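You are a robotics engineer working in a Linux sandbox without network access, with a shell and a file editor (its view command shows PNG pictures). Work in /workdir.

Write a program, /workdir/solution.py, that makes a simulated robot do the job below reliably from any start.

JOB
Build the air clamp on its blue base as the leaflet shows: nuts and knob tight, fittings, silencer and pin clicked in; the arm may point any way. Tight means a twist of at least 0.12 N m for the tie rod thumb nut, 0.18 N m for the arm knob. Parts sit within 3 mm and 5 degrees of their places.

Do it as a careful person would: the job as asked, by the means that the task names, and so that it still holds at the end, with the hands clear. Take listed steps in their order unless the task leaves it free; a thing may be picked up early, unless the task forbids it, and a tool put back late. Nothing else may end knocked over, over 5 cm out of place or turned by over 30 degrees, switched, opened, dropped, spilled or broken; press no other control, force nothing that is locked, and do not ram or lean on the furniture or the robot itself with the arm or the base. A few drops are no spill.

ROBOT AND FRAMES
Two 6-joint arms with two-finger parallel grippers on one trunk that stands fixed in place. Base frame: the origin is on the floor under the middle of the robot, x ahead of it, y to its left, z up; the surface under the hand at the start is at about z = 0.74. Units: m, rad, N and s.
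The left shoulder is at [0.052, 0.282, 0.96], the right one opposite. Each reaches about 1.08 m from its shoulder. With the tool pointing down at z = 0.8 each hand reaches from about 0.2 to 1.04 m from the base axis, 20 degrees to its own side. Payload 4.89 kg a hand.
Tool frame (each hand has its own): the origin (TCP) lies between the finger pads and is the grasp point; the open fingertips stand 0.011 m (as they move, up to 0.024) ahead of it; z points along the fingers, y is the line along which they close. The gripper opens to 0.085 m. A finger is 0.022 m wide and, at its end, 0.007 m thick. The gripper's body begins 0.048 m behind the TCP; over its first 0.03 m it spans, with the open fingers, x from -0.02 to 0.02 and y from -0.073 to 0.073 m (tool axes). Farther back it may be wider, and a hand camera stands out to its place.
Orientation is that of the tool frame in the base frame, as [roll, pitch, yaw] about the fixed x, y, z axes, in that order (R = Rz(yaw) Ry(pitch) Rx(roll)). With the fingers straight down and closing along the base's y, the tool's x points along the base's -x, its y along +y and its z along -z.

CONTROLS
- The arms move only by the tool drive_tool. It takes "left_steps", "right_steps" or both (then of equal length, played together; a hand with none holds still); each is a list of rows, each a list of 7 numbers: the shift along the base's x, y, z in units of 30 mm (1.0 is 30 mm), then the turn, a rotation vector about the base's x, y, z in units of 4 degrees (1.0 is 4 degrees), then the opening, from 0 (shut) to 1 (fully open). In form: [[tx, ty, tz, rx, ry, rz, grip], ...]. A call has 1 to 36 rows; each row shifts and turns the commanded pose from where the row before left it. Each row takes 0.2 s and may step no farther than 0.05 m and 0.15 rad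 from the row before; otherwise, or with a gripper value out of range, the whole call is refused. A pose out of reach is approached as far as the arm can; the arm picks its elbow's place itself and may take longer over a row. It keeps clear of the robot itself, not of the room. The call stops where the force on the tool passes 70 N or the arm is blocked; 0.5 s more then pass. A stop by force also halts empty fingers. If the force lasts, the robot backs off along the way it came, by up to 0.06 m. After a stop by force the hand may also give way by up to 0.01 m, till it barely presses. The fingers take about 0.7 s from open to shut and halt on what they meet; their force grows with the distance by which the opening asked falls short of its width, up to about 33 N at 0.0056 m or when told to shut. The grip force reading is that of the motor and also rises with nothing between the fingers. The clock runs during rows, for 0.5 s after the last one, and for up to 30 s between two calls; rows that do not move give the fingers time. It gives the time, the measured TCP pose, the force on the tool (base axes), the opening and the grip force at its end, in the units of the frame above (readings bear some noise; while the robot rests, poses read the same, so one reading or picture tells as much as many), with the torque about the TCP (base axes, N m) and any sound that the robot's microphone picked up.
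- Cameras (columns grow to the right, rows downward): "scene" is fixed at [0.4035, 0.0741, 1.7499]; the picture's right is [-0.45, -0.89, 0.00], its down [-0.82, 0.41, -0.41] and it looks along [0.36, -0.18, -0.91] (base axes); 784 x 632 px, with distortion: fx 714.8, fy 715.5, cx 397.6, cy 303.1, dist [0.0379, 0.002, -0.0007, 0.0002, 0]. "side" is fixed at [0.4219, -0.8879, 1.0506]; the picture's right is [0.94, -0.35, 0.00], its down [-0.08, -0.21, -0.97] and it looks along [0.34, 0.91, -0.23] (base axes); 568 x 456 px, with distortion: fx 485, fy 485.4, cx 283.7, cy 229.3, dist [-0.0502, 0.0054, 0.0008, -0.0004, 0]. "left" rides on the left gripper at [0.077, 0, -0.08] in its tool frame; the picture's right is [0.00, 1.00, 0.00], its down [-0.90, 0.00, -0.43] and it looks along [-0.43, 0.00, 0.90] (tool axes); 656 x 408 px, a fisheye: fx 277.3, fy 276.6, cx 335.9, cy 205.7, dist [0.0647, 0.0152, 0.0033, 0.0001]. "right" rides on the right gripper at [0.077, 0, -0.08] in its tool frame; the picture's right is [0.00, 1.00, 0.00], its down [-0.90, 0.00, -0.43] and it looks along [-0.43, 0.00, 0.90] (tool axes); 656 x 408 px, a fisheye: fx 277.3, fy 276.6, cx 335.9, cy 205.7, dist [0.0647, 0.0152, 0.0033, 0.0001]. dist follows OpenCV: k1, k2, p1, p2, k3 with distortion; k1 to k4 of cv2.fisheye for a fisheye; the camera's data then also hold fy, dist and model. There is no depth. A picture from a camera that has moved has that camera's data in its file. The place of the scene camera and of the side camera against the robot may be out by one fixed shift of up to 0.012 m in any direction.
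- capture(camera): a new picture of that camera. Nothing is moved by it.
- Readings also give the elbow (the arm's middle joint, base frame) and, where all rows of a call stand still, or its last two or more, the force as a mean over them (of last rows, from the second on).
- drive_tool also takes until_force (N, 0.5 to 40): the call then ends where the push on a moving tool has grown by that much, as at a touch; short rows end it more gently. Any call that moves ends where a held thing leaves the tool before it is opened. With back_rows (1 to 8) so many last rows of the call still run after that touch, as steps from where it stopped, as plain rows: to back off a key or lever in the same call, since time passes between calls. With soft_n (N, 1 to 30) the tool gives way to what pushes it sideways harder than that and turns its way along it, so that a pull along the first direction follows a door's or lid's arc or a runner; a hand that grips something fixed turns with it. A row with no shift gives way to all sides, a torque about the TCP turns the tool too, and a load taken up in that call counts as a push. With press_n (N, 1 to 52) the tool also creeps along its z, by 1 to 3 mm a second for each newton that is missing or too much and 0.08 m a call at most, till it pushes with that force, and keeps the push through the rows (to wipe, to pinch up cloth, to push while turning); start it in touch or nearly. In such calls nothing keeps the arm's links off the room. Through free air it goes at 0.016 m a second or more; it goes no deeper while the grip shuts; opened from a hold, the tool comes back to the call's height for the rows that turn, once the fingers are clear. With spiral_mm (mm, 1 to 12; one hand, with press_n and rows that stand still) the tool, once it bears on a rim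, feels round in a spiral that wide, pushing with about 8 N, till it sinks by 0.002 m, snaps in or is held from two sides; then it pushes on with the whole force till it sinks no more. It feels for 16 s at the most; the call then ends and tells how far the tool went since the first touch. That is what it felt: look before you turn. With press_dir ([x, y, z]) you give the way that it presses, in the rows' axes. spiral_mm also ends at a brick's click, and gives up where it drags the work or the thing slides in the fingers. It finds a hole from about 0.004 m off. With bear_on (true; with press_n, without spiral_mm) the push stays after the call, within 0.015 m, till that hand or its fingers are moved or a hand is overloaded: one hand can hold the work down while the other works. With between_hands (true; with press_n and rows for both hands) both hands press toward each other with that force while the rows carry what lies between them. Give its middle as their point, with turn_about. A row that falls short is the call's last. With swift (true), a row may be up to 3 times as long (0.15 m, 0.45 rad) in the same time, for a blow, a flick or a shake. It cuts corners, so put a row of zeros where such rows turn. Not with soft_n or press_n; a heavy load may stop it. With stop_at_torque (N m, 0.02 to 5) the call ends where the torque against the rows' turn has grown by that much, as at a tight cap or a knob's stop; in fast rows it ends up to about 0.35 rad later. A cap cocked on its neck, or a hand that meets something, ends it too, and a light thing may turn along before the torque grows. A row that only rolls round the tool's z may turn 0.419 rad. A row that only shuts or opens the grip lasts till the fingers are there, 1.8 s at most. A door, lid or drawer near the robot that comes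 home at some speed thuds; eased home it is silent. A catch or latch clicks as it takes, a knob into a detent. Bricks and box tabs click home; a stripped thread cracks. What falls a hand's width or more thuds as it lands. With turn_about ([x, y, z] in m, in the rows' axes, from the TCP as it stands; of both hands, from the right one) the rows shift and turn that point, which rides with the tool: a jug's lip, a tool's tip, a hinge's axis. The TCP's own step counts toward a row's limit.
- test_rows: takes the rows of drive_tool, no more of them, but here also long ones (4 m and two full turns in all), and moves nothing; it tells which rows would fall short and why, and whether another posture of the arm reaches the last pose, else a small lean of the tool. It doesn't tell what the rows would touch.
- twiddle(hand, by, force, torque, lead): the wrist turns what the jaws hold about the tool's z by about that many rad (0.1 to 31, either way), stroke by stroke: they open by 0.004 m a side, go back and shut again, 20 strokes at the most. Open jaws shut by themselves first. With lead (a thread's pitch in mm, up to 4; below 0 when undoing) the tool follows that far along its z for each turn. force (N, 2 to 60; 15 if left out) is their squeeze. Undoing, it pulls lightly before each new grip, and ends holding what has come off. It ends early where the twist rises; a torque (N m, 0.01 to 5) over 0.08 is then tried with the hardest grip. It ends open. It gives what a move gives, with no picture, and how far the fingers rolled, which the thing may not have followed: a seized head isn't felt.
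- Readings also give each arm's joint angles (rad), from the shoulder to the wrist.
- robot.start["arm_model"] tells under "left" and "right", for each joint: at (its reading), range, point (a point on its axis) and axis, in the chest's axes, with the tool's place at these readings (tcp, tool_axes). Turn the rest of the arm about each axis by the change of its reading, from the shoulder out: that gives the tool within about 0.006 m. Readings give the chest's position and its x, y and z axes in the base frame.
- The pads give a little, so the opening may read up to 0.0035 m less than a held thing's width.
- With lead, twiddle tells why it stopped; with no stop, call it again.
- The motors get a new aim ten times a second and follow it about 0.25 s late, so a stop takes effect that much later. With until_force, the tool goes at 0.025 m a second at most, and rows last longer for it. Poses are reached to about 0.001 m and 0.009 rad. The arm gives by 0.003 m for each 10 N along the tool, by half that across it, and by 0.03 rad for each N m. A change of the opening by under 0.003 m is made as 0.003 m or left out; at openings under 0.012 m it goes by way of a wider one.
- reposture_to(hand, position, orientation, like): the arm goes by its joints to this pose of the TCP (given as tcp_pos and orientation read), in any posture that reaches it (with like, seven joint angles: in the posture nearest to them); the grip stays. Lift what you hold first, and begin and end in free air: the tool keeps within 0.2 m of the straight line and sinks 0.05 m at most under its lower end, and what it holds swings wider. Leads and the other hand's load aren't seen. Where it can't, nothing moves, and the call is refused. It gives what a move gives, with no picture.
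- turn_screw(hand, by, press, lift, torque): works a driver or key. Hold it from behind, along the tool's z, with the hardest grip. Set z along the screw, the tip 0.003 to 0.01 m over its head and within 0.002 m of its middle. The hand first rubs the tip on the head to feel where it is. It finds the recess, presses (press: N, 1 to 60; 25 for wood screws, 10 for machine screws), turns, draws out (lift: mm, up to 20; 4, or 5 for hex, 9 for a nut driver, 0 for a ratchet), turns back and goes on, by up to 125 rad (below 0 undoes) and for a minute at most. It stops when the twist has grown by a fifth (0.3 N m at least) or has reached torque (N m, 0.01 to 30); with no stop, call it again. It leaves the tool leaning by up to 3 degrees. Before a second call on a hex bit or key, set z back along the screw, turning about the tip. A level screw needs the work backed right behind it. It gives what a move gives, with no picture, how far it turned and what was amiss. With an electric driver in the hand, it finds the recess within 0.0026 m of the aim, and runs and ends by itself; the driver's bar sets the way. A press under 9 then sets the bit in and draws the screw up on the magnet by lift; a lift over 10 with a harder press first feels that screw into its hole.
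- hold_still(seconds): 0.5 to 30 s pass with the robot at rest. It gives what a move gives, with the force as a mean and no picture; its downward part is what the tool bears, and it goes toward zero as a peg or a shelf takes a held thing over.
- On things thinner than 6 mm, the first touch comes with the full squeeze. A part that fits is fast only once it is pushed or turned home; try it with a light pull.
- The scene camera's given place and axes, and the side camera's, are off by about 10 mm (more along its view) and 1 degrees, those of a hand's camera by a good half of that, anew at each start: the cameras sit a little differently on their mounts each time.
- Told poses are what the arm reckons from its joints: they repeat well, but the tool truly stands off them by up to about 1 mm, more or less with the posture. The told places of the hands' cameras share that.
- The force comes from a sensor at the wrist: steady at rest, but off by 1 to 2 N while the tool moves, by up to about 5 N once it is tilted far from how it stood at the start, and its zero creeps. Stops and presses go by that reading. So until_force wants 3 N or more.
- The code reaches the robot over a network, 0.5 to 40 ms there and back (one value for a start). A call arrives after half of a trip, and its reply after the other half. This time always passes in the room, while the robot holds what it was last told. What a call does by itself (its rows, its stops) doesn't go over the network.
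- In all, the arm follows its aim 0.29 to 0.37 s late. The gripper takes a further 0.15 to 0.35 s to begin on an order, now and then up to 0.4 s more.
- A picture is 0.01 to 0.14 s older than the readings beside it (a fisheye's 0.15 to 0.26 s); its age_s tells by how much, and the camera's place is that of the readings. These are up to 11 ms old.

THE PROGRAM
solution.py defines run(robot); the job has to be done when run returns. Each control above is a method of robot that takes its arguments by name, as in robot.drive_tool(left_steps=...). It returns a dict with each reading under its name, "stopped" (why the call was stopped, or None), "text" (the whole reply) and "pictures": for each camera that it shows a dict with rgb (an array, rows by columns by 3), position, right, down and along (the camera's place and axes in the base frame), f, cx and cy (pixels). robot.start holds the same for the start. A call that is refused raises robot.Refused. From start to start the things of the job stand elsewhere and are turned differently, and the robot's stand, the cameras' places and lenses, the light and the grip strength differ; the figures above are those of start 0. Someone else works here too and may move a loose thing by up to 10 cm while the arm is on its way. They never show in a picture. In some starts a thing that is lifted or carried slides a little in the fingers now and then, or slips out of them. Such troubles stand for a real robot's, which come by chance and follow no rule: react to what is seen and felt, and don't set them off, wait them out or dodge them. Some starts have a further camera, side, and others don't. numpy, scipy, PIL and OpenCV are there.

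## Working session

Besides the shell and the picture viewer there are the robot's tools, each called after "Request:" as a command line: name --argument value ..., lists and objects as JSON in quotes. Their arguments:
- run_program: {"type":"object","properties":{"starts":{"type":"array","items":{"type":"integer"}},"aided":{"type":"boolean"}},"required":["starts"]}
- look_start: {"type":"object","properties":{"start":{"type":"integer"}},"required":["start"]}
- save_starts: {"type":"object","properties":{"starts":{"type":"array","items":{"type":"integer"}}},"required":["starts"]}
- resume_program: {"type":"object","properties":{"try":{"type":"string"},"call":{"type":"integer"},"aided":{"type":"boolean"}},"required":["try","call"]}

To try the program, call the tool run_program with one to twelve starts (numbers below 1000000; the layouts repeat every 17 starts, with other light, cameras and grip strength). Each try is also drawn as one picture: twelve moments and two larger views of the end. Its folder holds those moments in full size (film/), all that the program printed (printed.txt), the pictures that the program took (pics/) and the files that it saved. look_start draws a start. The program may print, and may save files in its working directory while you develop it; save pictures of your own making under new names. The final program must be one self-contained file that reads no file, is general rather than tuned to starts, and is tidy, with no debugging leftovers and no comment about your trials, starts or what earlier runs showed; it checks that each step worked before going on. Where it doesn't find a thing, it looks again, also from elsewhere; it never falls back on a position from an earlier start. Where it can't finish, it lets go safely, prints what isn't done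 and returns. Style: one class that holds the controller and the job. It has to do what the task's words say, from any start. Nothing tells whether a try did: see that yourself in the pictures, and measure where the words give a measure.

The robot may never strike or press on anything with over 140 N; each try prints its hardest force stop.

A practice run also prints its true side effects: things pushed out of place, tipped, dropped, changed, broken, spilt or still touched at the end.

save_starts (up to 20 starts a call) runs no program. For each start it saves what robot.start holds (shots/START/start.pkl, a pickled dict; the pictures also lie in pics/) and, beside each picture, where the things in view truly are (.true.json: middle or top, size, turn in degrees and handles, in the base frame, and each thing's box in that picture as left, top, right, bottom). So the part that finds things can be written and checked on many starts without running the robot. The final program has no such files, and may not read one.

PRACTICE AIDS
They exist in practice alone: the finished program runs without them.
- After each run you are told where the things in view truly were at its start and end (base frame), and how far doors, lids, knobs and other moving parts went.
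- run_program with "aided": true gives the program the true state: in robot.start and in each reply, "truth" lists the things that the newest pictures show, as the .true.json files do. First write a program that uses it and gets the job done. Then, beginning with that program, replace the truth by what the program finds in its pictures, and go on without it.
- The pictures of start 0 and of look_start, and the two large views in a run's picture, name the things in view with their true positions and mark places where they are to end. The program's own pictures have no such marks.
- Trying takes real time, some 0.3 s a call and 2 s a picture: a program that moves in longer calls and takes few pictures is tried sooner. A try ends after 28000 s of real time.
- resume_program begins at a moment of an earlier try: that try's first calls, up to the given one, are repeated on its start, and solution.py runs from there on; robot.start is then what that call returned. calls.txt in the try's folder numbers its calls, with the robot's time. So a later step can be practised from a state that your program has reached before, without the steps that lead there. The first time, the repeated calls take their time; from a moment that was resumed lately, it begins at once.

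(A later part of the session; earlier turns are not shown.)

```bash
cd /workdir && ls && wc -l src/parts/*.py && cat src/parts/a_model.py
```

```text
ba.pkl
cal_all.pkl
cal_l0.pkl
cal_r0.pkl
devbase.py
devfull.py
dims.pkl
dv.py
ed.py
efit.py
events.pkl
fake.py
fallen.pkl
kin.py
lg.sh
lib.py
mk.py
mon.sh
mont.py
pics
rect.py
runs
shots
solution.py
src
start0
t1.py
t2.py
t3.py
t4.py
t5.py
t6.py
t7.py
t8.py
u1.py
u2.py
u3.py
u4.py
u5.py
u6.py
u7.py
u8.py
u9.py
v
w1.py
x1.py
x10.py
x2.py
x3.py
x4.py
x5.py
x6.py
x7.py
x8.py
x9.py
y1.py
y2.py
y3.py
y4.py
y5.py
y6.py
z1.py
z10.py
z11.py
z12.py
z2.py
z3.py
z4.py
z5.py
z6.py
z7.py
z8.py
z9.py
  501 src/parts/a_model.py
  162 src/parts/b_init.py
  157 src/parts/c_vision.py
  202 src/parts/d_find.py
  111 src/parts/e_plan.py
  649 src/parts/f_job.py
 1782 total
"""Builds the air clamp on its blue base with two arms.

The parts are found in the hand cameras' pictures by fitting solid models to edges and colours. Each
part is gripped, carried and lowered under force guard, and checked in its place before the next one.
Lengths are in m, except in the models' definitions (mm). A hand's pose is [x, y, z, yaw, tilt]: the
fingers lean by tilt degrees from straight down toward the heading yaw, and close on a level line.
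"""
import contextlib
import itertools
from types import SimpleNamespace

import cv2
import numpy as np
from scipy.ndimage import gaussian_filter1d
from scipy.optimize import least_squares
from scipy.spatial.distance import cdist
from scipy.spatial.transform import Rotation

MM = 0.001
TABLE = 0.74
UP = np.array([0.0, 0.0, 1.0])
SIDE = {'left': 1, 'right': -1}
FULL_OPENING = 0.085
MOST_STRETCH = 0.807
MOST_ROLL = 172
GIVE = 0.0003
TRIES = 7
CAMERA_PLACE = np.array([0.077, 0.0, -0.0795])
CAMERA_AXES = Rotation.from_euler('xyz', [-25.5, 0, 90], degrees=True).as_matrix()

# Colours as logarithms against the table's: (red - green, blue - green, brightness) and their spreads.
COLOURS = {
    'blue': ((-0.55, 0.47, -0.65), (0.25, 0.16, 0.55)),
    'azure': ((-0.25, 0.28, -0.55), (0.15, 0.14, 0.55)),
    'green': ((-0.5, -0.38, -0.33), (0.17, 0.14, 0.45)),
    'yellow': ((0.16, -1.1, -0.2), (0.12, 0.38, 0.45)),
    'red': ((0.7, -0.07, -0.7), (0.3, 0.11, 0.6)),
    'brass': ((0.135, -0.44, -0.55), (0.09, 0.18, 0.55)),
    'orange': ((0.29, -0.43, -0.45), (0.12, 0.2, 0.45)),
    'black': ((0.01, -0.01, -1.15), (0.09, 0.09, 0.42)),
    'hole': ((0.0, 0.0, -1.6), (0.2, 0.2, 0.9)),
    'white': ((0.03, -0.04, 0.33), (0.06, 0.06, 0.21)),
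    'grey': ((-0.01, -0.04, -0.25), (0.06, 0.07, 0.45)),
    'olive': ((-0.01, -0.08, -0.45), (0.035, 0.045, 0.55)),
}


def turn(degrees, axis=UP):
    return cv2.Rodrigues(np.radians(degrees) * np.asarray(axis, float))[0]


def block(colour, z0, z1, half_x, half_y, at=(0, 0), bore=0, holes=(), squares=()):
    """An upright box with a central bore and further holes (x, y, half width)."""
    return SimpleNamespace(colour=colour, z0=z0, z1=z1, half=(half_x, half_y), radii=None, at=at,
                           bore=bore, holes=holes, squares=squares)


def disc(colour, z0, z1, radius, at=(0, 0), bore=0, top_radius=None):
    """An upright cylinder or cone with a central bore."""
    radii = radius, top_radius or radius
    return SimpleNamespace(colour=colour, z0=z0, z1=z1, half=(min(radii),) * 2, radii=radii, at=at, bore=bore,
                           holes=(), squares=())


def spread(low, high, step, most=99):
    """The middles of equal pieces of about this step between low and high."""
    count = int(np.clip(round((high - low) / step), 1, most))
    return low + (np.arange(count) + 0.5) * (high - low) / count


def circle(x, y, z, radius, step=2.5):
    """Points and tangents along a level circle."""
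    angle = spread(0, 2 * np.pi, min(step / radius, 0.7), 36)
    cos, sin = np.cos(angle), np.sin(angle)
    return np.c_[x + radius * cos, y + radius * sin, z + 0 * cos, -sin, cos, 0 * cos]


def line(start, end, step=3.0, most=20):
    """Points and tangents along a straight line."""
    start, way = np.array(start, float), np.subtract(end, start)
    length = np.linalg.norm(way)
    along = spread(0, length, step, most)[:, None] / length
    return np.hstack([start + along * way, np.tile(way / length, (len(along), 1))])


def corners(x, y, half_x, half_y):
    return [(x + i * half_x, y + j * half_y) for i, j in ((-1, -1), (1, -1), (1, 1), (-1, 1))]


def rectangle(x, y, z, half_x, half_y):
    ends = corners(x, y, half_x, half_y)
    return np.vstack([line((*a, z), (*b, z)) for a, b in zip(ends, ends[1:] + ends[:1])])


def solid_edges(solid):
    (x, y), levels = solid.at, (solid.z0, solid.z1)
    if solid.radii:
        edges = [circle(x, y, z, radius) for z, radius in zip(levels, solid.radii)]
    else:
        edges = [rectangle(x, y, z, *solid.half) for z in levels]
        edges += [line((*at, solid.z0), (*at, solid.z1)) for at in corners(x, y, *solid.half)]
    for z in levels:
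        edges += [circle(u, v, z, radius) for u, v, radius in [*solid.holes, (x, y, solid.bore)] if radius]
        edges += [rectangle(u, v, z, half, half) for u, v, half in solid.squares]
    return np.vstack(edges)


def solid_skin(solid, step):
    """Points spread over a solid's faces, clear of its edges and holes."""
    (x, y), (half_x, half_y) = solid.at, solid.half
    heights = spread(solid.z0, solid.z1, step)
    if solid.radii:
        widths = np.interp(heights, (solid.z0, solid.z1), solid.radii)
        sides = np.vstack([circle(x, y, z, radius, step) for z, radius in zip(heights, widths)])
        ends = np.vstack([circle(x, y, z, radius, step) for z, outer in zip((solid.z0, solid.z1), solid.radii)
                          for radius in spread(solid.bore, outer, step)])
        return np.vstack([sides, ends])[:, :3]
    xs, ys = x + spread(-half_x, half_x, step), y + spread(-half_y, half_y, step)
    ends = np.array(list(itertools.product(xs, ys, (solid.z0, solid.z1))))
    for u, v, radius in [*solid.holes, *solid.squares, (x, y, solid.bore)]:
        ends = ends[np.hypot(ends[:, 0] - u, ends[:, 1] - v) > 1.15 * radius]
    return np.vstack([ends, list(itertools.product((x - half_x, x + half_x), ys, heights)),
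                      list(itertools.product(xs, (y - half_y, y + half_y), heights))])


def solid_table(solids):
    """One row per solid: middle, half sizes, outer radius and bore radius."""
    return MM * np.array([[*s.at, (s.z0 + s.z1) / 2, *s.half, (s.z1 - s.z0) / 2,
                           s.half[0] if s.radii else 1e3, s.bore] for s in solids])


def model(*solids, period=0, step=4.0):
    """A thing's shape about the middle of its foot. It looks the same after a turn by period degrees (0: round).

    The cloud covers all of it, the skin what has a known colour. Fallen over, it is tipped by lying degrees.
    """
    edges = np.vstack([solid_edges(solid) for solid in solids if solid.colour != 'mirror']) * ([MM] * 3 + [1] * 3)
    edges = edges[(cdist(edges, edges) < 1e-9).sum(1) == 1]
    skins = [MM * solid_skin(solid, step) for solid in solids]
    skin = np.vstack(skins)
    colours = np.concatenate([[solid.colour] * len(points) for solid, points in zip(solids, skins)])
    cloud = np.vstack([skin] + [MM * solid_edges(solid)[:, :3] for solid in solids])
    coloured = np.flatnonzero(np.isin(colours, list(COLOURS)))
    coloured = coloured[np.linspace(0, len(coloured) - 1, min(len(coloured), 150)).astype(int)]
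    lying = min(range(60, 121), key=lambda tip: ((skin.mean(0) - cloud) @ turn(tip, (0, 1, 0))[2]).max())
    return SimpleNamespace(solids=solids, table=solid_table(solids), edges=edges, skin=skin[coloured],
                           colours=colours[coloured], cloud=cloud, period=period, height=cloud[:, 2].max(),
                           radius=np.hypot(cloud[:, 0], cloud[:, 1]).max(), middle=skin[coloured].mean(0) * UP,
                           lying=lying)


TIE_RODS = corners(0, 0, 19, 36)
PORTS = [(-51, 0), (-51, 34), (-51, -34)]
ROD_HOLES = [(x, y, 3.25) for x, y in TIE_RODS]
MODELS = {
    'base': model(block('mirror', 0, 10, 59, 64, at=(-15, 0)),
                  block('blue', 10, 25.8, 45.5, 46, at=(-18.7, 0), holes=[(x, y, 4.1) for x, y in PORTS]),
                  disc('steel', 26, 32, 6.2), *[disc('mirror', 26, 111, 3, at=at) for at in TIE_RODS], period=360),
    'gasket': model(block('green', 0, 3, 27, 45.9, bore=20.2, holes=ROD_HOLES), period=180),
    'barrel': model(block('grey', 0, 50, 27, 45.9, bore=19.8, holes=ROD_HOLES), period=180),
    'head': model(block('blue', 0, 17.8, 26.9, 45.9, bore=10.2, holes=ROD_HOLES), period=180),
    'buffer ring': model(disc('yellow', 0, 7.7, 13.8, bore=7.35)),
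    'piston ring': model(disc('red', 0, 7.7, 17.9, bore=7.45)),
    'wiper': model(disc('black', 0, 7.4, 11.9, bore=7.3)),
    'bush': model(disc('brass', 0, 17, 9.8, bore=7.3), disc('brass', 17, 23.7, 14, bore=7.3)),
    'piston rod': model(disc('brass', 0, 13.7, 19.3), disc('steel', 14, 94, 6.9),
                        disc('mirror', 94, 106.5, 5.5), disc('steel', 106.5, 119, 3.9)),
    'nut': model(disc('olive', 0, 21.8, 7.75, bore=3.05)),
    'knob': model(disc('black', 0, 5.7, 8.6, bore=4.1), disc('black', 5.7, 17.7, 13.3, bore=4.1)),
    'arm': model(block('red', 0, 13.8, 42.8, 10.85, holes=[(32, 0, 4.15)], squares=[(-29, 0, 4.65)]),
                 block('label', 13.4, 14.15, 13.3, 6.3, at=(4.3, 0)), period=360),
    'pin': model(disc('steel', 0, 25, 4), disc('white', 25, 41, 8)),
    'fitting': model(disc('steel', 0, 9, 3.9), disc('olive', 9, 25.2, 7.5), disc('azure', 25.2, 30.5, 6.7, bore=2.6)),
    'silencer': model(disc('steel', 0, 9, 3.9), disc('orange', 9, 21, 6.9), disc('orange', 21, 37, 6.9, top_radius=4.4)),
    'gasket rack': model(block('black', 0, 4, 78, 34), *[block('black', 4, 13.5, 78, 4, at=(0, y)) for y in (-30, 30)],
                         period=180, step=6),
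    'fitting rack': model(block('black', 0, 30, 78, 14), block('mirror', 0, 7, 98, 10), period=180, step=6),
    'leaflet': model(block('white', -2, 0, 148, 210, at=(148, 0)), block('mirror', -120, -2, 148, 220, at=(148, 0)),
                     period=360, step=14),
}

# What gives a thing away from above: a colour at a height, between two radii (mm).
SIGNS = {
    'base': ('blue', 26, 0, 55), 'leaflet': ('white', 60, 0, 60), 'gasket': ('green', 3, 20, 40),
    'head': ('blue', 18, 10, 40), 'arm': ('red', 14, 14, 44), 'buffer ring': ('yellow', 8, 7, 14),
    'piston ring': ('red', 8, 7, 18), 'silencer': ('orange', 28, 0, 6), 'fitting': ('azure', 30, 0, 7),
    'piston rod': ('brass', 14, 7, 19), 'bush': ('brass', 24, 7, 14), 'barrel': ('hole', 50, 0, 19),
    'knob': ('black', 18, 0, 13), 'wiper': ('black', 7, 0, 12), 'pin': ('white', 41, 0, 8),
    'nut': ('hole', 22, 0, 3),
}
PUSH_FITS = ('pin', 'fitting', 'silencer')
ONE_WAY_UP = ('bush', 'knob', 'arm', 'piston rod', *PUSH_FITS)
ROUGHLY_MODELLED = ('piston rod', 'knob', 'gasket rack', 'fitting rack', 'leaflet', *PUSH_FITS)
LEAFLET_LEAN = 57
RACK_TOP = TABLE + 14 * MM
RACK_HOLES = TABLE + 21 * MM
WORK_AREA = np.array([[0.5, -0.68], [1.16, 0.62]])
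STAGING_AREA = np.array([[0.62, -0.4], [0.81, 0.35]])

# The loose parts in the order in which they are looked for, with the level that they stand at.
FEET = {'gasket': RACK_TOP, 'silencer': RACK_HOLES, 'fitting': RACK_HOLES, **dict.fromkeys(
    ('head', 'arm', 'buffer ring', 'piston ring', 'piston rod', 'bush', 'barrel', 'knob', 'wiper', 'pin', 'nut'), TABLE)}

# Views of a spot: the hand's yaw against its arm's bearing, its tilt, and the camera's height over the spot.
RING = ((-150, -25, 0.235), (-95, -5, 0.215), (-50, 15, 0.195), (0, 25, 0.175), (0, 0, 0.215), (50, 15, 0.195),
        (95, -5, 0.215), (150, -25, 0.235))
GLANCES = ((0, 0, 0.2), (60, 5, 0.2), (-60, 5, 0.2))


def grip(width, low, top, yaw=0, aside=0):
    """Where the fingers take a part: its width there, the heights of the fingertips and of the face's top,
    the hand's yaw against the part, and the offset of the fingers' middle along their closing line."""
    return SimpleNamespace(width=width * MM, span=width * MM, low=low * MM, top=top * MM, yaw=yaw, aside=aside * MM, ahead=0)


def changed(original, **changes):
    return SimpleNamespace(**{**vars(original), **changes})


GRIPS = {
    'buffer ring': [grip(27.8, 1.2, 8)], 'piston ring': [grip(35.8, 1.2, 8)], 'wiper': [grip(23.8, 1.2, 7.5)],
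    'gasket': [grip(54, -5, 3, 90), grip(29, -5, 3, 0, 31.4), grip(29, -5, 3, 0, -31.4)], 'head': [grip(54, 2, 18, 90)],
    'barrel': [grip(54, 24, 50, 90), grip(29.4, 32, 50, 0, 31.2), grip(29.4, 32, 50, 0, -31.2)],
    'piston rod': [grip(14, 68, 94)], 'bush': [grip(28, 17.2, 24)], 'nut': [grip(15.7, 11, 22)],
    'knob': [grip(27.4, 6.5, 18)], 'arm': [grip(21.8, 2, 14), grip(21.8, 2, 14, 180)],
    'pin': [grip(16, 27, 41)], 'fitting': [grip(15, 12, 25)], 'silencer': [grip(13.8, 11.5, 21)],
}
SQUARE_GRIP = grip(8.8, 96, 106.5)
SPARE_OPENING = 0.013
TILTS = (0, 3, 5, 7, 10, 14, 18, 22, 26, 30, 34, 38, 42, 46, -5, -10, -16, -22, -28, -34, -40, -46, -52, -58)

# Threads: their lead and the twist (N m) that they are tightened with. A stroke ends at this angle of the last joint.
THREADS = {'nut': (1 * MM, 0.27), 'knob': (1.25 * MM, 0.36)}
STROKE_END = 155
STROKES = 7

# Where the pin is tried round the place that its hole is thought to be at.
PECKS = MM * np.vstack([np.zeros(3)] + [circle(0, 0, 0, radius, 0.85)[:, :3] for radius in (0.9, 1.8)])


def step(kind, seat, top, at=(0, 0), fall=0, finish=None, state='built'):
    """One part's way in, as heights of its foot over the table (mm): where it rests and where it first meets
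    what guides it; and how far it may slide down by itself."""
    return SimpleNamespace(kind=kind, at=MM * np.r_[at, seat], top=(top - seat) * MM, fall=fall * MM, finish=finish,
                           state=state)


STEPS = [
    step('buffer ring', 26, 111, fall=2), step('gasket', 26, 111, fall=50), step('barrel', 29, 111, fall=20),
    step('piston rod', 34, 111, state='inside'), step('piston ring', 48, 154, fall=48, state='inside'),
    step('buffer ring', 56, 154, fall=40, state='inside'), step('gasket', 79, 154, fall=20),
    step('head', 82, 154, fall=10), step('bush', 84, 154, fall=10), step('wiper', 108, 154, fall=8),
    *[step('nut', 106, 111, at=at, finish='screw') for at in TIE_RODS],
    step('arm', 128, 154, fall=3), step('knob', 149, 154, finish='screw'),
    step('silencer', 18, 26, at=PORTS[0], finish='click'),
    *[step('fitting', 18, 26, at=at, finish='click') for at in PORTS[1:]],
    step('pin', 118, 142, finish='click'),
]


def wrap(degrees, period=360):
    return (degrees + period / 2) % period - period / 2


def thing(kind, place, axes=np.eye(3), state='loose'):
    """A thing in the scene. It counts as still there while a picture bears it out by at least its proof."""
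    return SimpleNamespace(kind=kind, model=MODELS[kind], place=np.array(place, float), axes=np.array(axes),
                           state=state, proof=1.0, moved=False)


def resting(kind, spot, axes):
    """A thing with these axes on a surface, its middle over a spot."""
    item = thing(kind, np.zeros(3), axes)
    item.place = spot - np.r_[middle_of(item)[:2], points_of(item)[:, 2].min()]
    return item


def points_of(item):
    return item.model.cloud @ item.axes.T + item.place


def middle_of(item):
    return item.place + item.axes @ item.model.middle


def heading(item):
    """A thing's turn about the upright. One that has fallen over points its foot that way."""
    return np.degrees(np.arctan2(-item.axes[0, 1], item.axes[1, 1]))


def stands(item):
    return item.axes[2, 2] > np.cos(np.radians(5))


def lies(item):
    return abs(item.axes[2, 2]) < np.cos(np.radians(45))


def fingertip(opening):
    """How far the fingertips stand ahead of the TCP."""
    return 0.024 - 0.05715 * (1 - np.sqrt(1 - (opening / 0.1143 - 0.1) ** 2))


def gripper_table(opening, shorter=0):
    """The hand as solids in its tool frame: wrist, camera and its bracket, then body, links and fingers."""
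    half, tip = opening / MM / 2, fingertip(opening) / MM
    solids = [disc('black', -200, -78, 42), block('black', -120, -70, 25, 25, at=(90, 0)),
              block('black', -130, -80, 63, 20, at=(3, 0)), block('black', -78, -38, 22, 73)]
    solids += [block('black', -48, tip - 36, 19.5, 14, at=(0, side * (half + 18))) for side in (-1, 1)]
    solids += [block('black', tip - 38, tip - shorter / MM, 11, 3.75, at=(0, side * (half + 3.75))) for side in (-1, 1)]
    return solid_table(solids)


def distance(table, points):
    """The signed distance of each point from the nearest of some solids, in their frame."""
    offset = np.abs(points[:, None] - table[:, :3])
    radial = np.hypot(offset[..., 0], offset[..., 1])
    beyond = offset - table[:, 3:6]
    beyond[..., 0] = np.maximum(beyond[..., 0], np.where(table[:, 7] > 0, table[:, 7] - radial, -1))
    outside = np.linalg.norm(np.maximum(beyond, 0), axis=2) + np.minimum(beyond.max(2), 0)
    return np.maximum(outside, radial - table[:, 6]).min(1)


def hidden(table, points, eye, grow):
    """Which points some solids, grown by a margin, hide from the eye; all in the solids' frame."""
    start, ray = points[:, None] - table[:, :3], (eye - points + 1e-9)[:, None]
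    near, far = (-table[:, 3:6] - grow - start) / ray, (table[:, 3:6] + grow - start) / ray
    level = (ray[..., :2] ** 2).sum(2)
    middle = -(start * ray)[..., :2].sum(2) / level
    miss = ((start + middle[..., None] * ray)[..., :2] ** 2).sum(2)
    outer = np.sqrt(np.maximum((table[:, 6] + grow) ** 2 - miss, 0) / level)
    inner = np.sqrt(np.maximum(np.maximum(table[:, 7] - grow, 0) ** 2 * (table[:, 7] > 0) - miss, 0) / level)
    enter = np.maximum(np.minimum(near, far).max(2), np.maximum(middle - outer, 0))
    leave = np.minimum(np.maximum(near, far).min(2), np.minimum(middle + outer, 1))
    return ((leave > enter) & ((enter < middle - inner) | (leave > middle + inner))).any(1)


def outline(item, eye):
    """Points and tangents of a thing's edges and of its round solids' rims as seen from the eye."""
    local = (eye - item.place) @ item.axes / MM
    edges = [item.model.edges]
    for solid in item.model.solids:
        x, y = local[:2] - solid.at
        if solid.radii and solid.colour != 'mirror' and np.hypot(x, y) > 2 * solid.radii[0]:
            for side in (-1, 1):
                angle = np.arctan2(y, x) + side * np.arccos(solid.radii[0] / np.hypot(x, y))
                ends = [(solid.at[0] + radius * np.cos(angle), solid.at[1] + radius * np.sin(angle), z)
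                        for radius, z in zip(solid.radii, (solid.z0, solid.z1))]
                edges.append(line(*ends, most=12) * ([MM] * 3 + [1] * 3))
    edges = np.vstack(edges)
    return edges[:, :3] @ item.axes.T + item.place, edges[:, 3:] @ item.axes.T


def tool_axes(pose):
    (cos_y, cos_t), (sin_y, sin_t) = np.cos(np.radians(pose[3:5])), np.sin(np.radians(pose[3:5]))
    return np.array([[-cos_y * cos_t, -sin_y, cos_y * sin_t], [-sin_y * cos_t, cos_y, sin_y * sin_t],
                     [-sin_t, 0, -cos_t]])


def posture(hand, pose):
    """The arm at a pose: its stretch from the shoulder, its bearing, its last joint's angle, and its links."""
    side, (_, closing, fingers) = SIDE[hand], tool_axes(pose).T
    shoulder, wrist = np.array([0.06, 0.42 * side, 0.96]), pose[:3] - 0.242 * fingers
    x, y = (wrist - shoulder)[:2]
    bearing = np.arctan2(y, x) + side * np.arcsin(0.1333 / max(np.hypot(x, y), 0.14))
    ahead, across = np.array([[np.cos(bearing), np.sin(bearing), 0], [-np.sin(bearing), np.cos(bearing), 0]])
    link = ahead * -fingers[2] + UP * (fingers @ ahead)
    link /= np.linalg.norm(link)
    knuckle = wrist - 0.0997 * link
    forearm = knuckle + side * 0.1333 * across
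    stretch = np.linalg.norm(forearm - shoulder)
    out, part = (forearm - shoulder) / stretch, (0.425 ** 2 - 0.392 ** 2 + stretch ** 2) / (2 * stretch)
    elbow = shoulder + part * out + np.sqrt(max(0.425 ** 2 - part ** 2, 0)) * (UP * (out @ ahead) - ahead * out[2])
    turned = pose[3] - np.degrees(bearing)
    roll = np.degrees(np.arctan2(-link @ closing, -link @ tool_axes(pose)[:, 0]))
    return SimpleNamespace(stretch=stretch, ahead=ahead, bearing=np.degrees(bearing), roll=turned + wrap(roll - turned),
                           joints=np.array([elbow, forearm, knuckle, wrist]))


def link_gap(hand, pose, cloud):
    """The gap that the arm's links leave to some points and to the table. A touch of theirs would not be felt."""
    joints = posture(hand, pose).joints
    balls = np.vstack([np.linspace(start, end, count) for start, end, count in zip(joints, joints[1:], (11, 5, 4))])
    high = cloud[cloud[:, 2] > balls[:, 2].min() - 0.07]
    return min(cdist(balls, high).min(initial=1), balls[:, 2].min() - TABLE) - 0.05


def within_reach(hand, pose):
    arm = posture(hand, pose)
    return 0.3 < arm.stretch <= MOST_STRETCH + MM and abs(arm.roll) < MOST_ROLL


def drawn_in(hand, pose):
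    """The pose, drawn toward the shoulder as far as the arm's length demands."""
    pose = np.array(pose, float)
    for _ in range(8):
        arm = posture(hand, pose)
        if arm.stretch <= MOST_STRETCH + MM:
            break
        pose[:3] -= arm.ahead * (arm.stretch - MOST_STRETCH)
    return pose


def unwound(hand, pose):
    """The pose with the one of its equal yaws that the last joint reaches."""
    pose = np.array(pose, float)
    pose[3] -= 360 * round(posture(hand, pose).roll / 360)
    return pose


def reachable(hand, poses, rise):
    """Those of some poses that the arm reaches, also when raised by rise; each with its cost, best first."""
    options = []
    for pose in (unwound(hand, pose) for pose in poses):
        if within_reach(hand, raised(pose, rise)) and within_reach(hand, pose):
            arm = posture(hand, raised(pose, rise))
            options.append((0.6 * (arm.roll / 120) ** 2 + 15 * max(arm.stretch - 0.78, 0), pose))
    return sorted(options, key=lambda option: option[0])


def grip_pose(hold, item, yaw, tilt):
    """The hand's pose for a grip, reckoned from the fingertips' lowest corner. On a standing part, that goes
    the nearer to the part's axis the more the hand tilts, so that the pads still bear on a flat part."""
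    pose = np.r_[item.place, yaw, tilt]
    axes, lean = tool_axes(pose), np.radians(abs(tilt))
    sign, ends = 1 if tilt >= 0 else -1, item.place + np.outer((hold.low, hold.top), item.axes[:, 2])
    if lies(item):
        corner = ends.mean(0) + 4 * MM * axes[:, 2] + sign * 11 * MM * axes[:, 0] + hold.ahead * turn(yaw)[:, 0]
        corner[2] = max(corner[2], points_of(item)[:, 2].min() + 0.7 * MM)
    else:
        face = hold.top - hold.low
        back = np.clip(0.17 * face / max(np.tan(lean), 1e-6), min(face, 2 * MM), 11 * MM * np.cos(lean))
        corner = ends.mean(0) - sign * back * turn(yaw)[:, 0] + hold.aside * axes[:, 1]
        corner[2] = max(ends[:, 2].min(), TABLE + np.clip(hold.low, -1.2 * MM, 0.7 * MM))
    pose[:3] = corner - sign * 11 * MM * axes[:, 0] - fingertip(hold.width) * axes[:, 2]
    return pose


def fetching_grips(item):
    """Grips that serve only to fetch a part out of a tight place: turned off square, so that they span more;
    on a standing part, high up; on a lying part, shifted to the pads' edges or taken over its ends."""
    hold, height = GRIPS[item.kind][0], item.model.height
    holds = [changed(hold, yaw=hold.yaw + np.degrees(slant), span=hold.width / np.cos(slant) + 0.022 * np.tan(abs(slant)))
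             for slant in np.radians((-12, 12, -25, 25, -45, 45))]
    if lies(item):
        holds += [hold, changed(hold, width=height, span=height + MM, low=0, top=height, yaw=90)]
        holds = [changed(hold, ahead=ahead * MM) for hold in holds for ahead in (0, -7, 7)]
    else:
        holds.append(changed(hold, low=max(hold.low, hold.top - 5 * MM)))
    return [hold for hold in holds if hold.span < 0.072]


def grip_poses(hand, item, hold, tilt, rise):
    yaws = heading(item) + hold.yaw + np.arange(0, 360, item.model.period or (180 if lies(item) else 15))
    return reachable(hand, [grip_pose(hold, item, yaw, tilt) for yaw in yaws], rise)


def resting_tilt(item, pose):
    """The hand's tilt for setting down a part that it holds from this pose, and how poor the outcome is.

    Best is to stand the part up; next best is to lay it on its side, from where a second grip can do that.
    """
    tilts = np.arange(-60, 45)
    axis = item.axes[:, 2] @ tool_axes(pose)
    tips = np.degrees(np.arccos(np.clip([tool_axes(np.r_[pose[:4], tilt])[2] @ axis for tilt in tilts], -1, 1)))
    misses = np.min([tips, abs(tips - item.model.lying) + 10, 200 - tips], axis=0)
    return tilts[(misses + abs(tilts) / 100).argmin()], misses.min()


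def between(start, end, step, angle, eased=False):
    """Poses from after start up to end, no more than a step and an angle apart."""
    way = end - start
    count = max(np.linalg.norm(way[:3]) / step, np.linalg.norm(way[3:]) / angle)
    shares = np.linspace(0, 1, int(np.ceil(count * (1.5 if eased else 1))) + 1)[1:]
    return list(start + np.outer(shares ** 2 * (3 - 2 * shares) if eased else shares, way))


def raised(pose, rise):
    return pose + np.array([0, 0, rise, 0, 0])


def colour_match(tones, colour, shaded=False):
    """How well table-relative tones fit a colour, from 0 to 1. In deep shade it is darker and paler."""
    middle, width = np.float32(COLOURS[colour])
    if shaded:
        middle, width = middle * (0.8, 0.8, 1) - (0, 0, 0.8), width * (1, 1.3, 2)
    return np.exp(-0.5 * (((tones - middle) / width) ** 2).sum(-1))


def doubled(normals):
    """Directions with their angles doubled, so that opposite ones are equal."""
    return np.c_[normals[:, 0] ** 2 - normals[:, 1] ** 2, 2 * normals[:, 0] * normals[:, 1]]


def sample(image, pixels):
    """The image's values at the nearest pixels."""
    columns = np.clip(np.rint(pixels[..., 0]).astype(np.intp), 0, image.shape[1] - 1)
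    rows = np.clip(np.rint(pixels[..., 1]).astype(np.intp), 0, image.shape[0] - 1)
    return image.reshape(-1, *image.shape[2:]).take(rows * image.shape[1] + columns, axis=0)
```

```bash
cd /workdir && cat src/parts/b_init.py src/parts/c_vision.py
```

```text
class ClampBuilder:
    """The controller of both arms and the job. A step that fails raises RuntimeError with its reason."""

    def __init__(self, robot):
        self.robot = robot
        self.readings = robot.start
        self.asked = {hand: FULL_OPENING for hand in SIDE}
        self.errors = {hand: np.zeros((3, 3)) for hand in SIDE}
        self.grey = {hand: np.full(3, 128.0) for hand in SIDE}
        self.things = []
        self.lost = []
        self.bare = []
        self.base = None
        self.held = None
        self.placed = None
        self.set_home = False
        self.snapped = False
        self.tried = []
        self.at_work = None
        self.done = 0
        self.aims = {hand: SimpleNamespace(place=self.tool(hand)[0], axes=self.tool(hand)[1], landings=1)
                     for hand in SIDE}

    # ---------------------------------------------------------------- moving

    def tool(self, hand):
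        """The tool's measured place and axes."""
        return (self.readings[hand + '_tcp_pos'] + self.errors[hand][2],
                Rotation.from_euler('xyz', self.readings[hand + '_orientation']).as_matrix())

    def pose(self, hand):
        (place, axes), joints = self.tool(hand), self.readings[hand + '_joint angles']
        about = SIDE[hand] * np.degrees(joints[6] - joints[0])
        yaw = about + wrap(np.degrees(np.arctan2(-axes[0, 1], axes[1, 1])) - about)
        return np.r_[place, yaw, np.degrees(np.arctan2(-axes[2, 0], -axes[2, 2]))]

    def opening(self, hand):
        return self.readings[hand + '_opening']

    def wind(self, hand):
        """The last joint's angle, counted like the yaw."""
        return SIDE[hand] * np.degrees(self.readings[hand + '_joint angles'][6])

    def play(self, hand, rows, **options):
        """Runs rows of a shift (m) and a turn (degrees). Tells whether they ran to the end."""
        aim = self.aims[hand]
        for row in rows:
            aim.place, aim.axes = aim.place + row[:3], turn(1, row[3:]) @ aim.axes
        rows = [np.r_[row[:3] / 0.03, row[3:] / 4, self.asked[hand] / FULL_OPENING].tolist() for row in rows]
        for first in range(0, len(rows), 36):
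            try:
                self.readings = self.robot.drive_tool(**{hand + '_steps': rows[first:first + 36]}, **options)
            except self.robot.Refused as refusal:
                self.reckon_aim(hand)
                raise RuntimeError(f'a move was refused ({refusal})')
            self.snapped |= 'snap' in self.readings.get('heard', '')
            if self.readings['stopped']:
                break
        if self.readings['stopped'] or 'press_n' in options:
            self.reckon_aim(hand)
        self.track_held()
        return not self.readings['stopped']

    def drive(self, hand, poses, rest=0, **options):
        """Takes a hand through poses, a row each, then rests some rows. Tells whether it ran to the end."""
        aim, rows = self.aims[hand], []
        place, axes = aim.place + self.errors[hand][2], aim.axes
        for pose in poses:
            shift, twist = pose[:3] - place, Rotation.from_matrix(tool_axes(pose) @ axes.T).as_rotvec(degrees=True)
            count = 1 + int(max(np.linalg.norm(shift) / 0.049, np.linalg.norm(twist) / 8.4))
            rows += [np.r_[shift, twist] / count] * count
            place, axes = pose[:3], tool_axes(pose)
        arrived = self.play(hand, rows + [np.zeros(6)] * rest, **options)
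        if arrived and poses:
            self.reckon_aim(hand, aim.landings)
        return arrived

    def roll(self, hand, wind, pace=23.5, sink=0.0, **options):
        """Sinks a little, then rolls the tool about its own axis until the last joint stands at this angle."""
        angle = self.wind(hand) - wind
        count = 1 + int(abs(angle) / pace)
        rows = [np.r_[0, 0, 0, self.aims[hand].axes[:, 2] * angle / count]] * count
        return self.play(hand, [np.r_[-sink * UP, 0, 0, 0], *rows] if sink else rows, **options)

    def reckon_aim(self, hand, landings=0):
        """Rows count from the commanded pose, which is not told. The arm lands scattered round it, so it is
        reckoned as a running mean over the landings, begun anew after a stop or a push."""
        aim, (place, axes) = self.aims[hand], self.tool(hand)
        shift, twist = place - self.errors[hand][2] - aim.place, Rotation.from_matrix(axes @ aim.axes.T).as_rotvec()
        self.note('aim', landings, shift * 1000, twist * 57.3)
        aim.landings = min(landings + 1, 5) if np.linalg.norm(shift) < 2 * MM and np.linalg.norm(twist) < 0.02 else 1
        aim.place, aim.axes = aim.place + shift / aim.landings, cv2.Rodrigues(twist / aim.landings)[0] @ aim.axes

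    def track_held(self):
        """Keeps the held part's pose up to date, and notices when it has left the fingers."""
        if self.held:
            item, (place, axes) = self.held.item, self.tool(self.held.hand)
            item.place, item.axes = place + axes @ self.held.offset, axes @ self.held.axes
            if self.opening(self.held.hand) < self.held.width - 3 * MM or 'left the tool' in self.readings['text']:
                self.held = None
                self.lose(item)
                raise RuntimeError(f'the {item.kind} slipped out of the fingers')

    def set_fingers(self, hand, opening):
        self.asked[hand] = min(opening, FULL_OPENING)
        self.play(hand, [np.zeros(6)] * 2)

    def feel(self, hand, goal, force):
        """Moves slowly toward the goal, but stops at a touch. Tells whether it got there."""
        return self.drive(hand, between(self.pose(hand), goal, 4.5 * MM, 2), until_force=force)

    def press(self, hand, force, **options):
        """Pushes straight down with a force, then eases off. Tells whether a spiral found its way into something."""
        free = self.readings[hand + '_ft_force'][2]
        self.play(hand, [np.zeros(6)] * 8, press_n=force, press_dir=[0, 0, -1], **options)
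        caught, push = 'two sides' in (self.readings['stopped'] or ''), self.readings[hand + '_ft_force'][2] - free
        self.note('press', force, options, push, self.readings.get('heard'), caught)
        self.aims[hand].place[2] -= max(push, 0) * GIVE
        self.drive(hand, [self.pose(hand)], rest=1)
        return caught

    def travel(self, hand, goal, opening=None):
        """Takes a hand through free air to the goal. The other arm goes to its side first."""
        if self.at_work not in (hand, None):
            self.park(self.at_work)
        self.at_work = hand
        self.follow(hand, self.route(hand, goal, opening), opening)

    def follow(self, hand, stations, opening=None):
        pace, poses = 0.03 if self.held else 0.042, []
        for start, end in zip(stations, stations[1:]):
            poses += [drawn_in(hand, pose) for pose in between(start, end, pace, 7, eased=True)]
        self.asked[hand] = self.asked[hand] if opening is None else min(opening, FULL_OPENING)
        for way in (poses, stations[-1:]):
            if not self.drive(hand, way, rest=2):
                break
            if np.linalg.norm((self.pose(hand) - stations[-1])[:3]) < 3 * MM:
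                return
        raise RuntimeError(f'the {hand} hand was held up on its way')

    def park(self, hand):
        self.follow(hand, self.route(hand, np.array([0.5, 0.58 * SIDE[hand], 1.0, 0, 0])))
        if self.at_work == hand:
            self.at_work = None

    def clear_above(self, hand, pose, *openings):
        """The first pose from this one upward that is in reach and well clear of all things."""
        cloud, pose = self.obstacles(), drawn_in(hand, pose)
        while pose[2] < 1.1 and min(self.clearance(hand, pose, width, cloud) for width in openings) < 0.012:
            pose = drawn_in(hand, raised(pose, 0.01))
        return pose

    def withdraw(self, hand):
        """Lifts an open hand straight out from between the things."""
        start = self.pose(hand)
        top = self.clear_above(hand, raised(start, 0.03), 0, self.opening(hand), FULL_OPENING)
        self.follow(hand, [start, np.r_[start[:2], top[2:]], top] if within_reach(hand, np.r_[start[:2], top[2:]])
                    else [start, drawn_in(hand, raised(start, 0.02)), top])

    def look(self, hand):
        return self.make_view(hand, self.robot.capture(camera=hand)['pictures'][hand], self.readings)

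    # ---------------------------------------------------------------- pictures

    def make_view(self, hand, picture, readings):
        """Prepares a picture: the camera's told place, colours against the table's, and edge directions."""
        tool = Rotation.from_euler('xyz', readings[hand + '_orientation']).as_matrix()
        tcp = np.array(readings[hand + '_tcp_pos'])
        told = np.array([picture['right'], picture['down'], picture['along']]).T
        view = SimpleNamespace(
            hand=hand, lens=picture, tool=tool, tcp=tcp, gripper=gripper_table(readings[hand + '_opening'])[3:],
            told_axes=Rotation.from_matrix([told, tool @ CAMERA_AXES]).mean().as_matrix(),
            told_eye=(np.array(picture['position']) + tcp + tool @ CAMERA_PLACE) / 2)
        smooth = cv2.GaussianBlur(picture['rgb'].astype(np.float32), (0, 0), 0.9)
        rows, columns = np.indices(smooth.shape[:2])
        view.usable = np.hypot((columns - picture['cx']) / picture['f'], (rows - picture['cy']) / picture['fy']) < 1.15
        view.usable[:4] = view.usable[-4:] = view.usable[:, :4] = view.usable[:, -4:] = False
        table = np.array(list(itertools.product(spread(0.6, 1.0, 0.015), spread(-0.55, 0.55, 0.015), [TABLE])))
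        table = table[self.visible(view, table, ())]
        grey = np.median(sample(smooth, self.project(view, table)), axis=0) if len(table) > 30 else self.grey[hand]
        self.grey[hand] = view.grey = grey
        logs = np.log((smooth / grey + 0.06) / 1.06)
        view.tones = np.dstack([logs[..., 0] - logs[..., 1], logs[..., 2] - logs[..., 1], logs.mean(2)]).astype(np.float16)
        slope = (cv2.Sobel(logs, -1, 1, 0) + 1j * cv2.Sobel(logs, -1, 0, 1)) / 8
        squared = (slope ** 2).mean(2) / ((abs(slope) ** 2).mean(2) + 0.025 ** 2)
        view.edges = np.dstack([squared.real, squared.imag]).astype(np.float16)
        return view

    def camera(self, view):
        """The camera's place and axes, with the errors of its mount and of its arm taken out."""
        shift, twist, arm_error = self.errors[view.hand]
        return view.told_eye + view.told_axes @ shift + arm_error, view.told_axes @ cv2.Rodrigues(twist)[0]

    def project(self, view, points):
        eye, axes = self.camera(view)
        local, lens = (points - eye) @ axes, view.lens
        off_axis = np.hypot(local[..., 0], local[..., 1]) + 1e-12
        angle = np.arctan2(off_axis, local[..., 2])
        scale = angle * np.polyval([*lens['dist'][::-1], 1], angle * angle) / off_axis
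        return local[..., :2] * scale[..., None] * (lens['f'], lens['fy']) + (lens['cx'], lens['cy'])

    def visible(self, view, points, things, own=None):
        """Which points lie in the picture, hidden neither by the fingers nor by these things."""
        eye = self.camera(view)[0]
        seen = sample(view.usable, self.project(view, points))
        seen[seen] = ~hidden(view.gripper, (points[seen] - view.tcp) @ view.tool,
                             (eye - view.tcp) @ view.tool, 2.5 * MM)
        if own is not None:
            seen[seen] = ~hidden(own.model.table, (points[seen] - own.place) @ own.axes,
                                 (eye - own.place) @ own.axes, -0.3 * MM)
        if not seen.any():
            return seen
        rays = points[seen] - eye
        rays /= np.linalg.norm(rays, axis=1, keepdims=True)
        for other in things:
            toward = other.place + other.axes[:, 2] * other.model.height / 2 - eye
            size = np.hypot(other.model.radius, other.model.height / 2)
            if other is not own and seen.any() and toward @ toward - max((rays @ toward).max(), 0) ** 2 < size ** 2:
                seen[seen] = ~hidden(other.model.table, (points[seen] - other.place) @ other.axes,
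                                     (eye - other.place) @ other.axes, 0.7 * MM)
        return seen

    def seen_edges(self, view, item):
        """A thing's visible edge points, with their pixels and the edges' normals in the picture."""
        points, tangents = outline(item, self.camera(view)[0])
        seen = self.visible(view, points, self.things, item)
        points, tangents = points[seen], tangents[seen]
        pixels = self.project(view, points)
        along = self.project(view, points + 1e-4 * tangents) - pixels
        normals = np.c_[along[:, 1], -along[:, 0]] / (np.linalg.norm(along, axis=1, keepdims=True) + 1e-12)
        return points, pixels, normals

    def pixel_slopes(self, view, points):
        """How far the points' pixels move for a shift along each axis: points by axes by 2."""
        return (self.project(view, points[:, None] + 1e-5 * np.eye(3)) - self.project(view, points)[:, None]) / 1e-5

    # ---------------------------------------------------------------- fitting models to pictures

    def scores(self, item, views, shifts=np.zeros((1, 3))):
        """How well edges and colours bear out the thing after each shift, and how many points tell."""
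        edge_sum, colour_sum, edge_count, colour_count = 0.0, 0.0, 0, 0
        skin, colours = item.model.skin @ item.axes.T + item.place, item.model.colours
        for view in views:
            points, pixels, normals = self.seen_edges(view, item)
            moved = pixels[:, None] + shifts @ self.pixel_slopes(view, points)
            edge_sum += np.einsum('nj,nkj->k', doubled(normals), sample(view.edges, moved))
            edge_count += len(points)
            seen = self.visible(view, skin, self.things, item)
            for colour in set(colours[seen]):
                points = skin[seen & (colours == colour)]
                moved = self.project(view, points)[:, None] + shifts @ self.pixel_slopes(view, points)
                colour_sum += colour_match(sample(view.tones, moved), colour, item.state == 'inside').sum(0)
            colour_count += seen.sum()
        return edge_sum / max(edge_count, 1), colour_sum / max(colour_count, 1) + 0 * edge_sum, edge_count

    def search(self, item, views, reach, step, angles=(0,), rises=(0,)):
        """Moves the thing to the best of the level shifts within reach, the rises and the turns by these angles."""
        line_up = np.arange(-round(reach / step), round(reach / step) + 1) * step
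        shifts = np.array(list(itertools.product(line_up, line_up, rises)))
        middle, results = middle_of(item), []
        for axes in [turn(angle) @ item.axes for angle in angles]:
            item.place, item.axes = middle - axes @ item.model.middle, axes
            edge, colour, _ = self.scores(item, views, shifts)
            results.append(((edge + colour).max(), item.place + shifts[(edge + colour).argmax()], axes))
        best, item.place, item.axes = max(results, key=lambda result: result[0])
        return best

    @staticmethod
    def edge_offsets(view, pixels, normals, reach):
        """The offset along each normal to the edge in the picture, and whether there is one."""
        steps = np.arange(-reach - 2, reach + 2.01, 0.25)
        profile = 0
        for aside in (-0.7, 0, 0.7):
            grid = (pixels + aside * normals[:, ::-1] * (1, -1))[:, None] + normals[:, None] * steps[:, None]
            profile = profile + cv2.remap(view.lens['rgb'], grid.astype(np.float32), None, cv2.INTER_CUBIC) / 3
        slope = 4 * np.linalg.norm(gaussian_filter1d(profile * 128 / view.grey, 2.0, axis=1, order=1), axis=2)
        before, here, after = slope[:, 7:-9], slope[:, 8:-8], slope[:, 9:-7]
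        rank = np.sqrt(here) * ((here >= before) & (here > after)) * np.exp(-0.5 * (steps[8:-8] / reach) ** 2)
        at = np.arange(len(pixels)), rank.argmax(1)
        between = 0.5 * (before[at] - after[at]) / np.minimum(before[at] - 2 * here[at] + after[at], -1e-6)
        return steps[8:-8][at[1]] + 0.25 * between.clip(-1, 1), (rank[at] > 0) & (here[at] > 5)

    def refine(self, items, views, freedom=(5, 5, 0, 0, 0, 5), reaches=(3, 2, 1.5, 1.5), calibrate=False):
        """Fits the things' poses to the edges; freedom is how far they may shift (mm) and turn (degrees).

        With calibrate, the errors of the cameras' mounts and of the arms are fitted too.
        """
        freedom = np.maximum(freedom, 1e-4) * np.repeat([MM, np.pi / 180], 3)
        leeway = np.repeat([0.01, 0.02, 0.0003], 3) * (1 if calibrate else 1e-6)
        prior = np.r_[leeway, leeway, np.tile(freedom, len(items))] ** -2
        total = np.zeros(len(prior))
        for reach in reaches:
            slopes, offsets = [np.zeros((0, len(prior)))], [np.zeros(0)]
            for view, (index, item) in itertools.product(views, enumerate(items)):
                if np.linalg.norm(item.place - view.told_eye) > 0.5:
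                    continue
                points, pixels, normals = self.seen_edges(view, item)
                if len(points) < 6:
                    continue
                offset, found = self.edge_offsets(view, pixels, normals, reach)
                points, (eye, axes) = points[found], self.camera(view)
                pull = np.einsum('nij,nj->ni', self.pixel_slopes(view, points), normals[found])
                rows, first = np.zeros((len(points), len(prior))), 9 * (view.hand == 'right')
                rows[:, first:first + 9] = -np.c_[pull @ axes, np.cross(points - eye, pull) @ axes, pull]
                rows[:, 18 + 6 * index:24 + 6 * index] = np.c_[pull, np.cross(points - item.place, pull)]
                slopes.append(rows)
                offsets.append(offset[found])
            slopes, offsets, step = np.vstack(slopes), np.concatenate(offsets), np.zeros(len(prior))
            for scale in (1, 0.5, 0.3, 0.3):
                weighted = slopes.T / (1 + ((offsets - slopes @ step) / (scale * reach)) ** 2)
                step = np.linalg.solve(weighted @ slopes + np.diag(prior), weighted @ offsets - prior * total)
            total += step
            for item, change in zip(items, step[18:].reshape(-1, 6)):
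                item.place, item.axes = item.place + change[:3], cv2.Rodrigues(change[3:])[0] @ item.axes
            if calibrate:
                for hand, change in zip(SIDE, step[:18].reshape(2, 3, 3)):
                    self.errors[hand] += change
```

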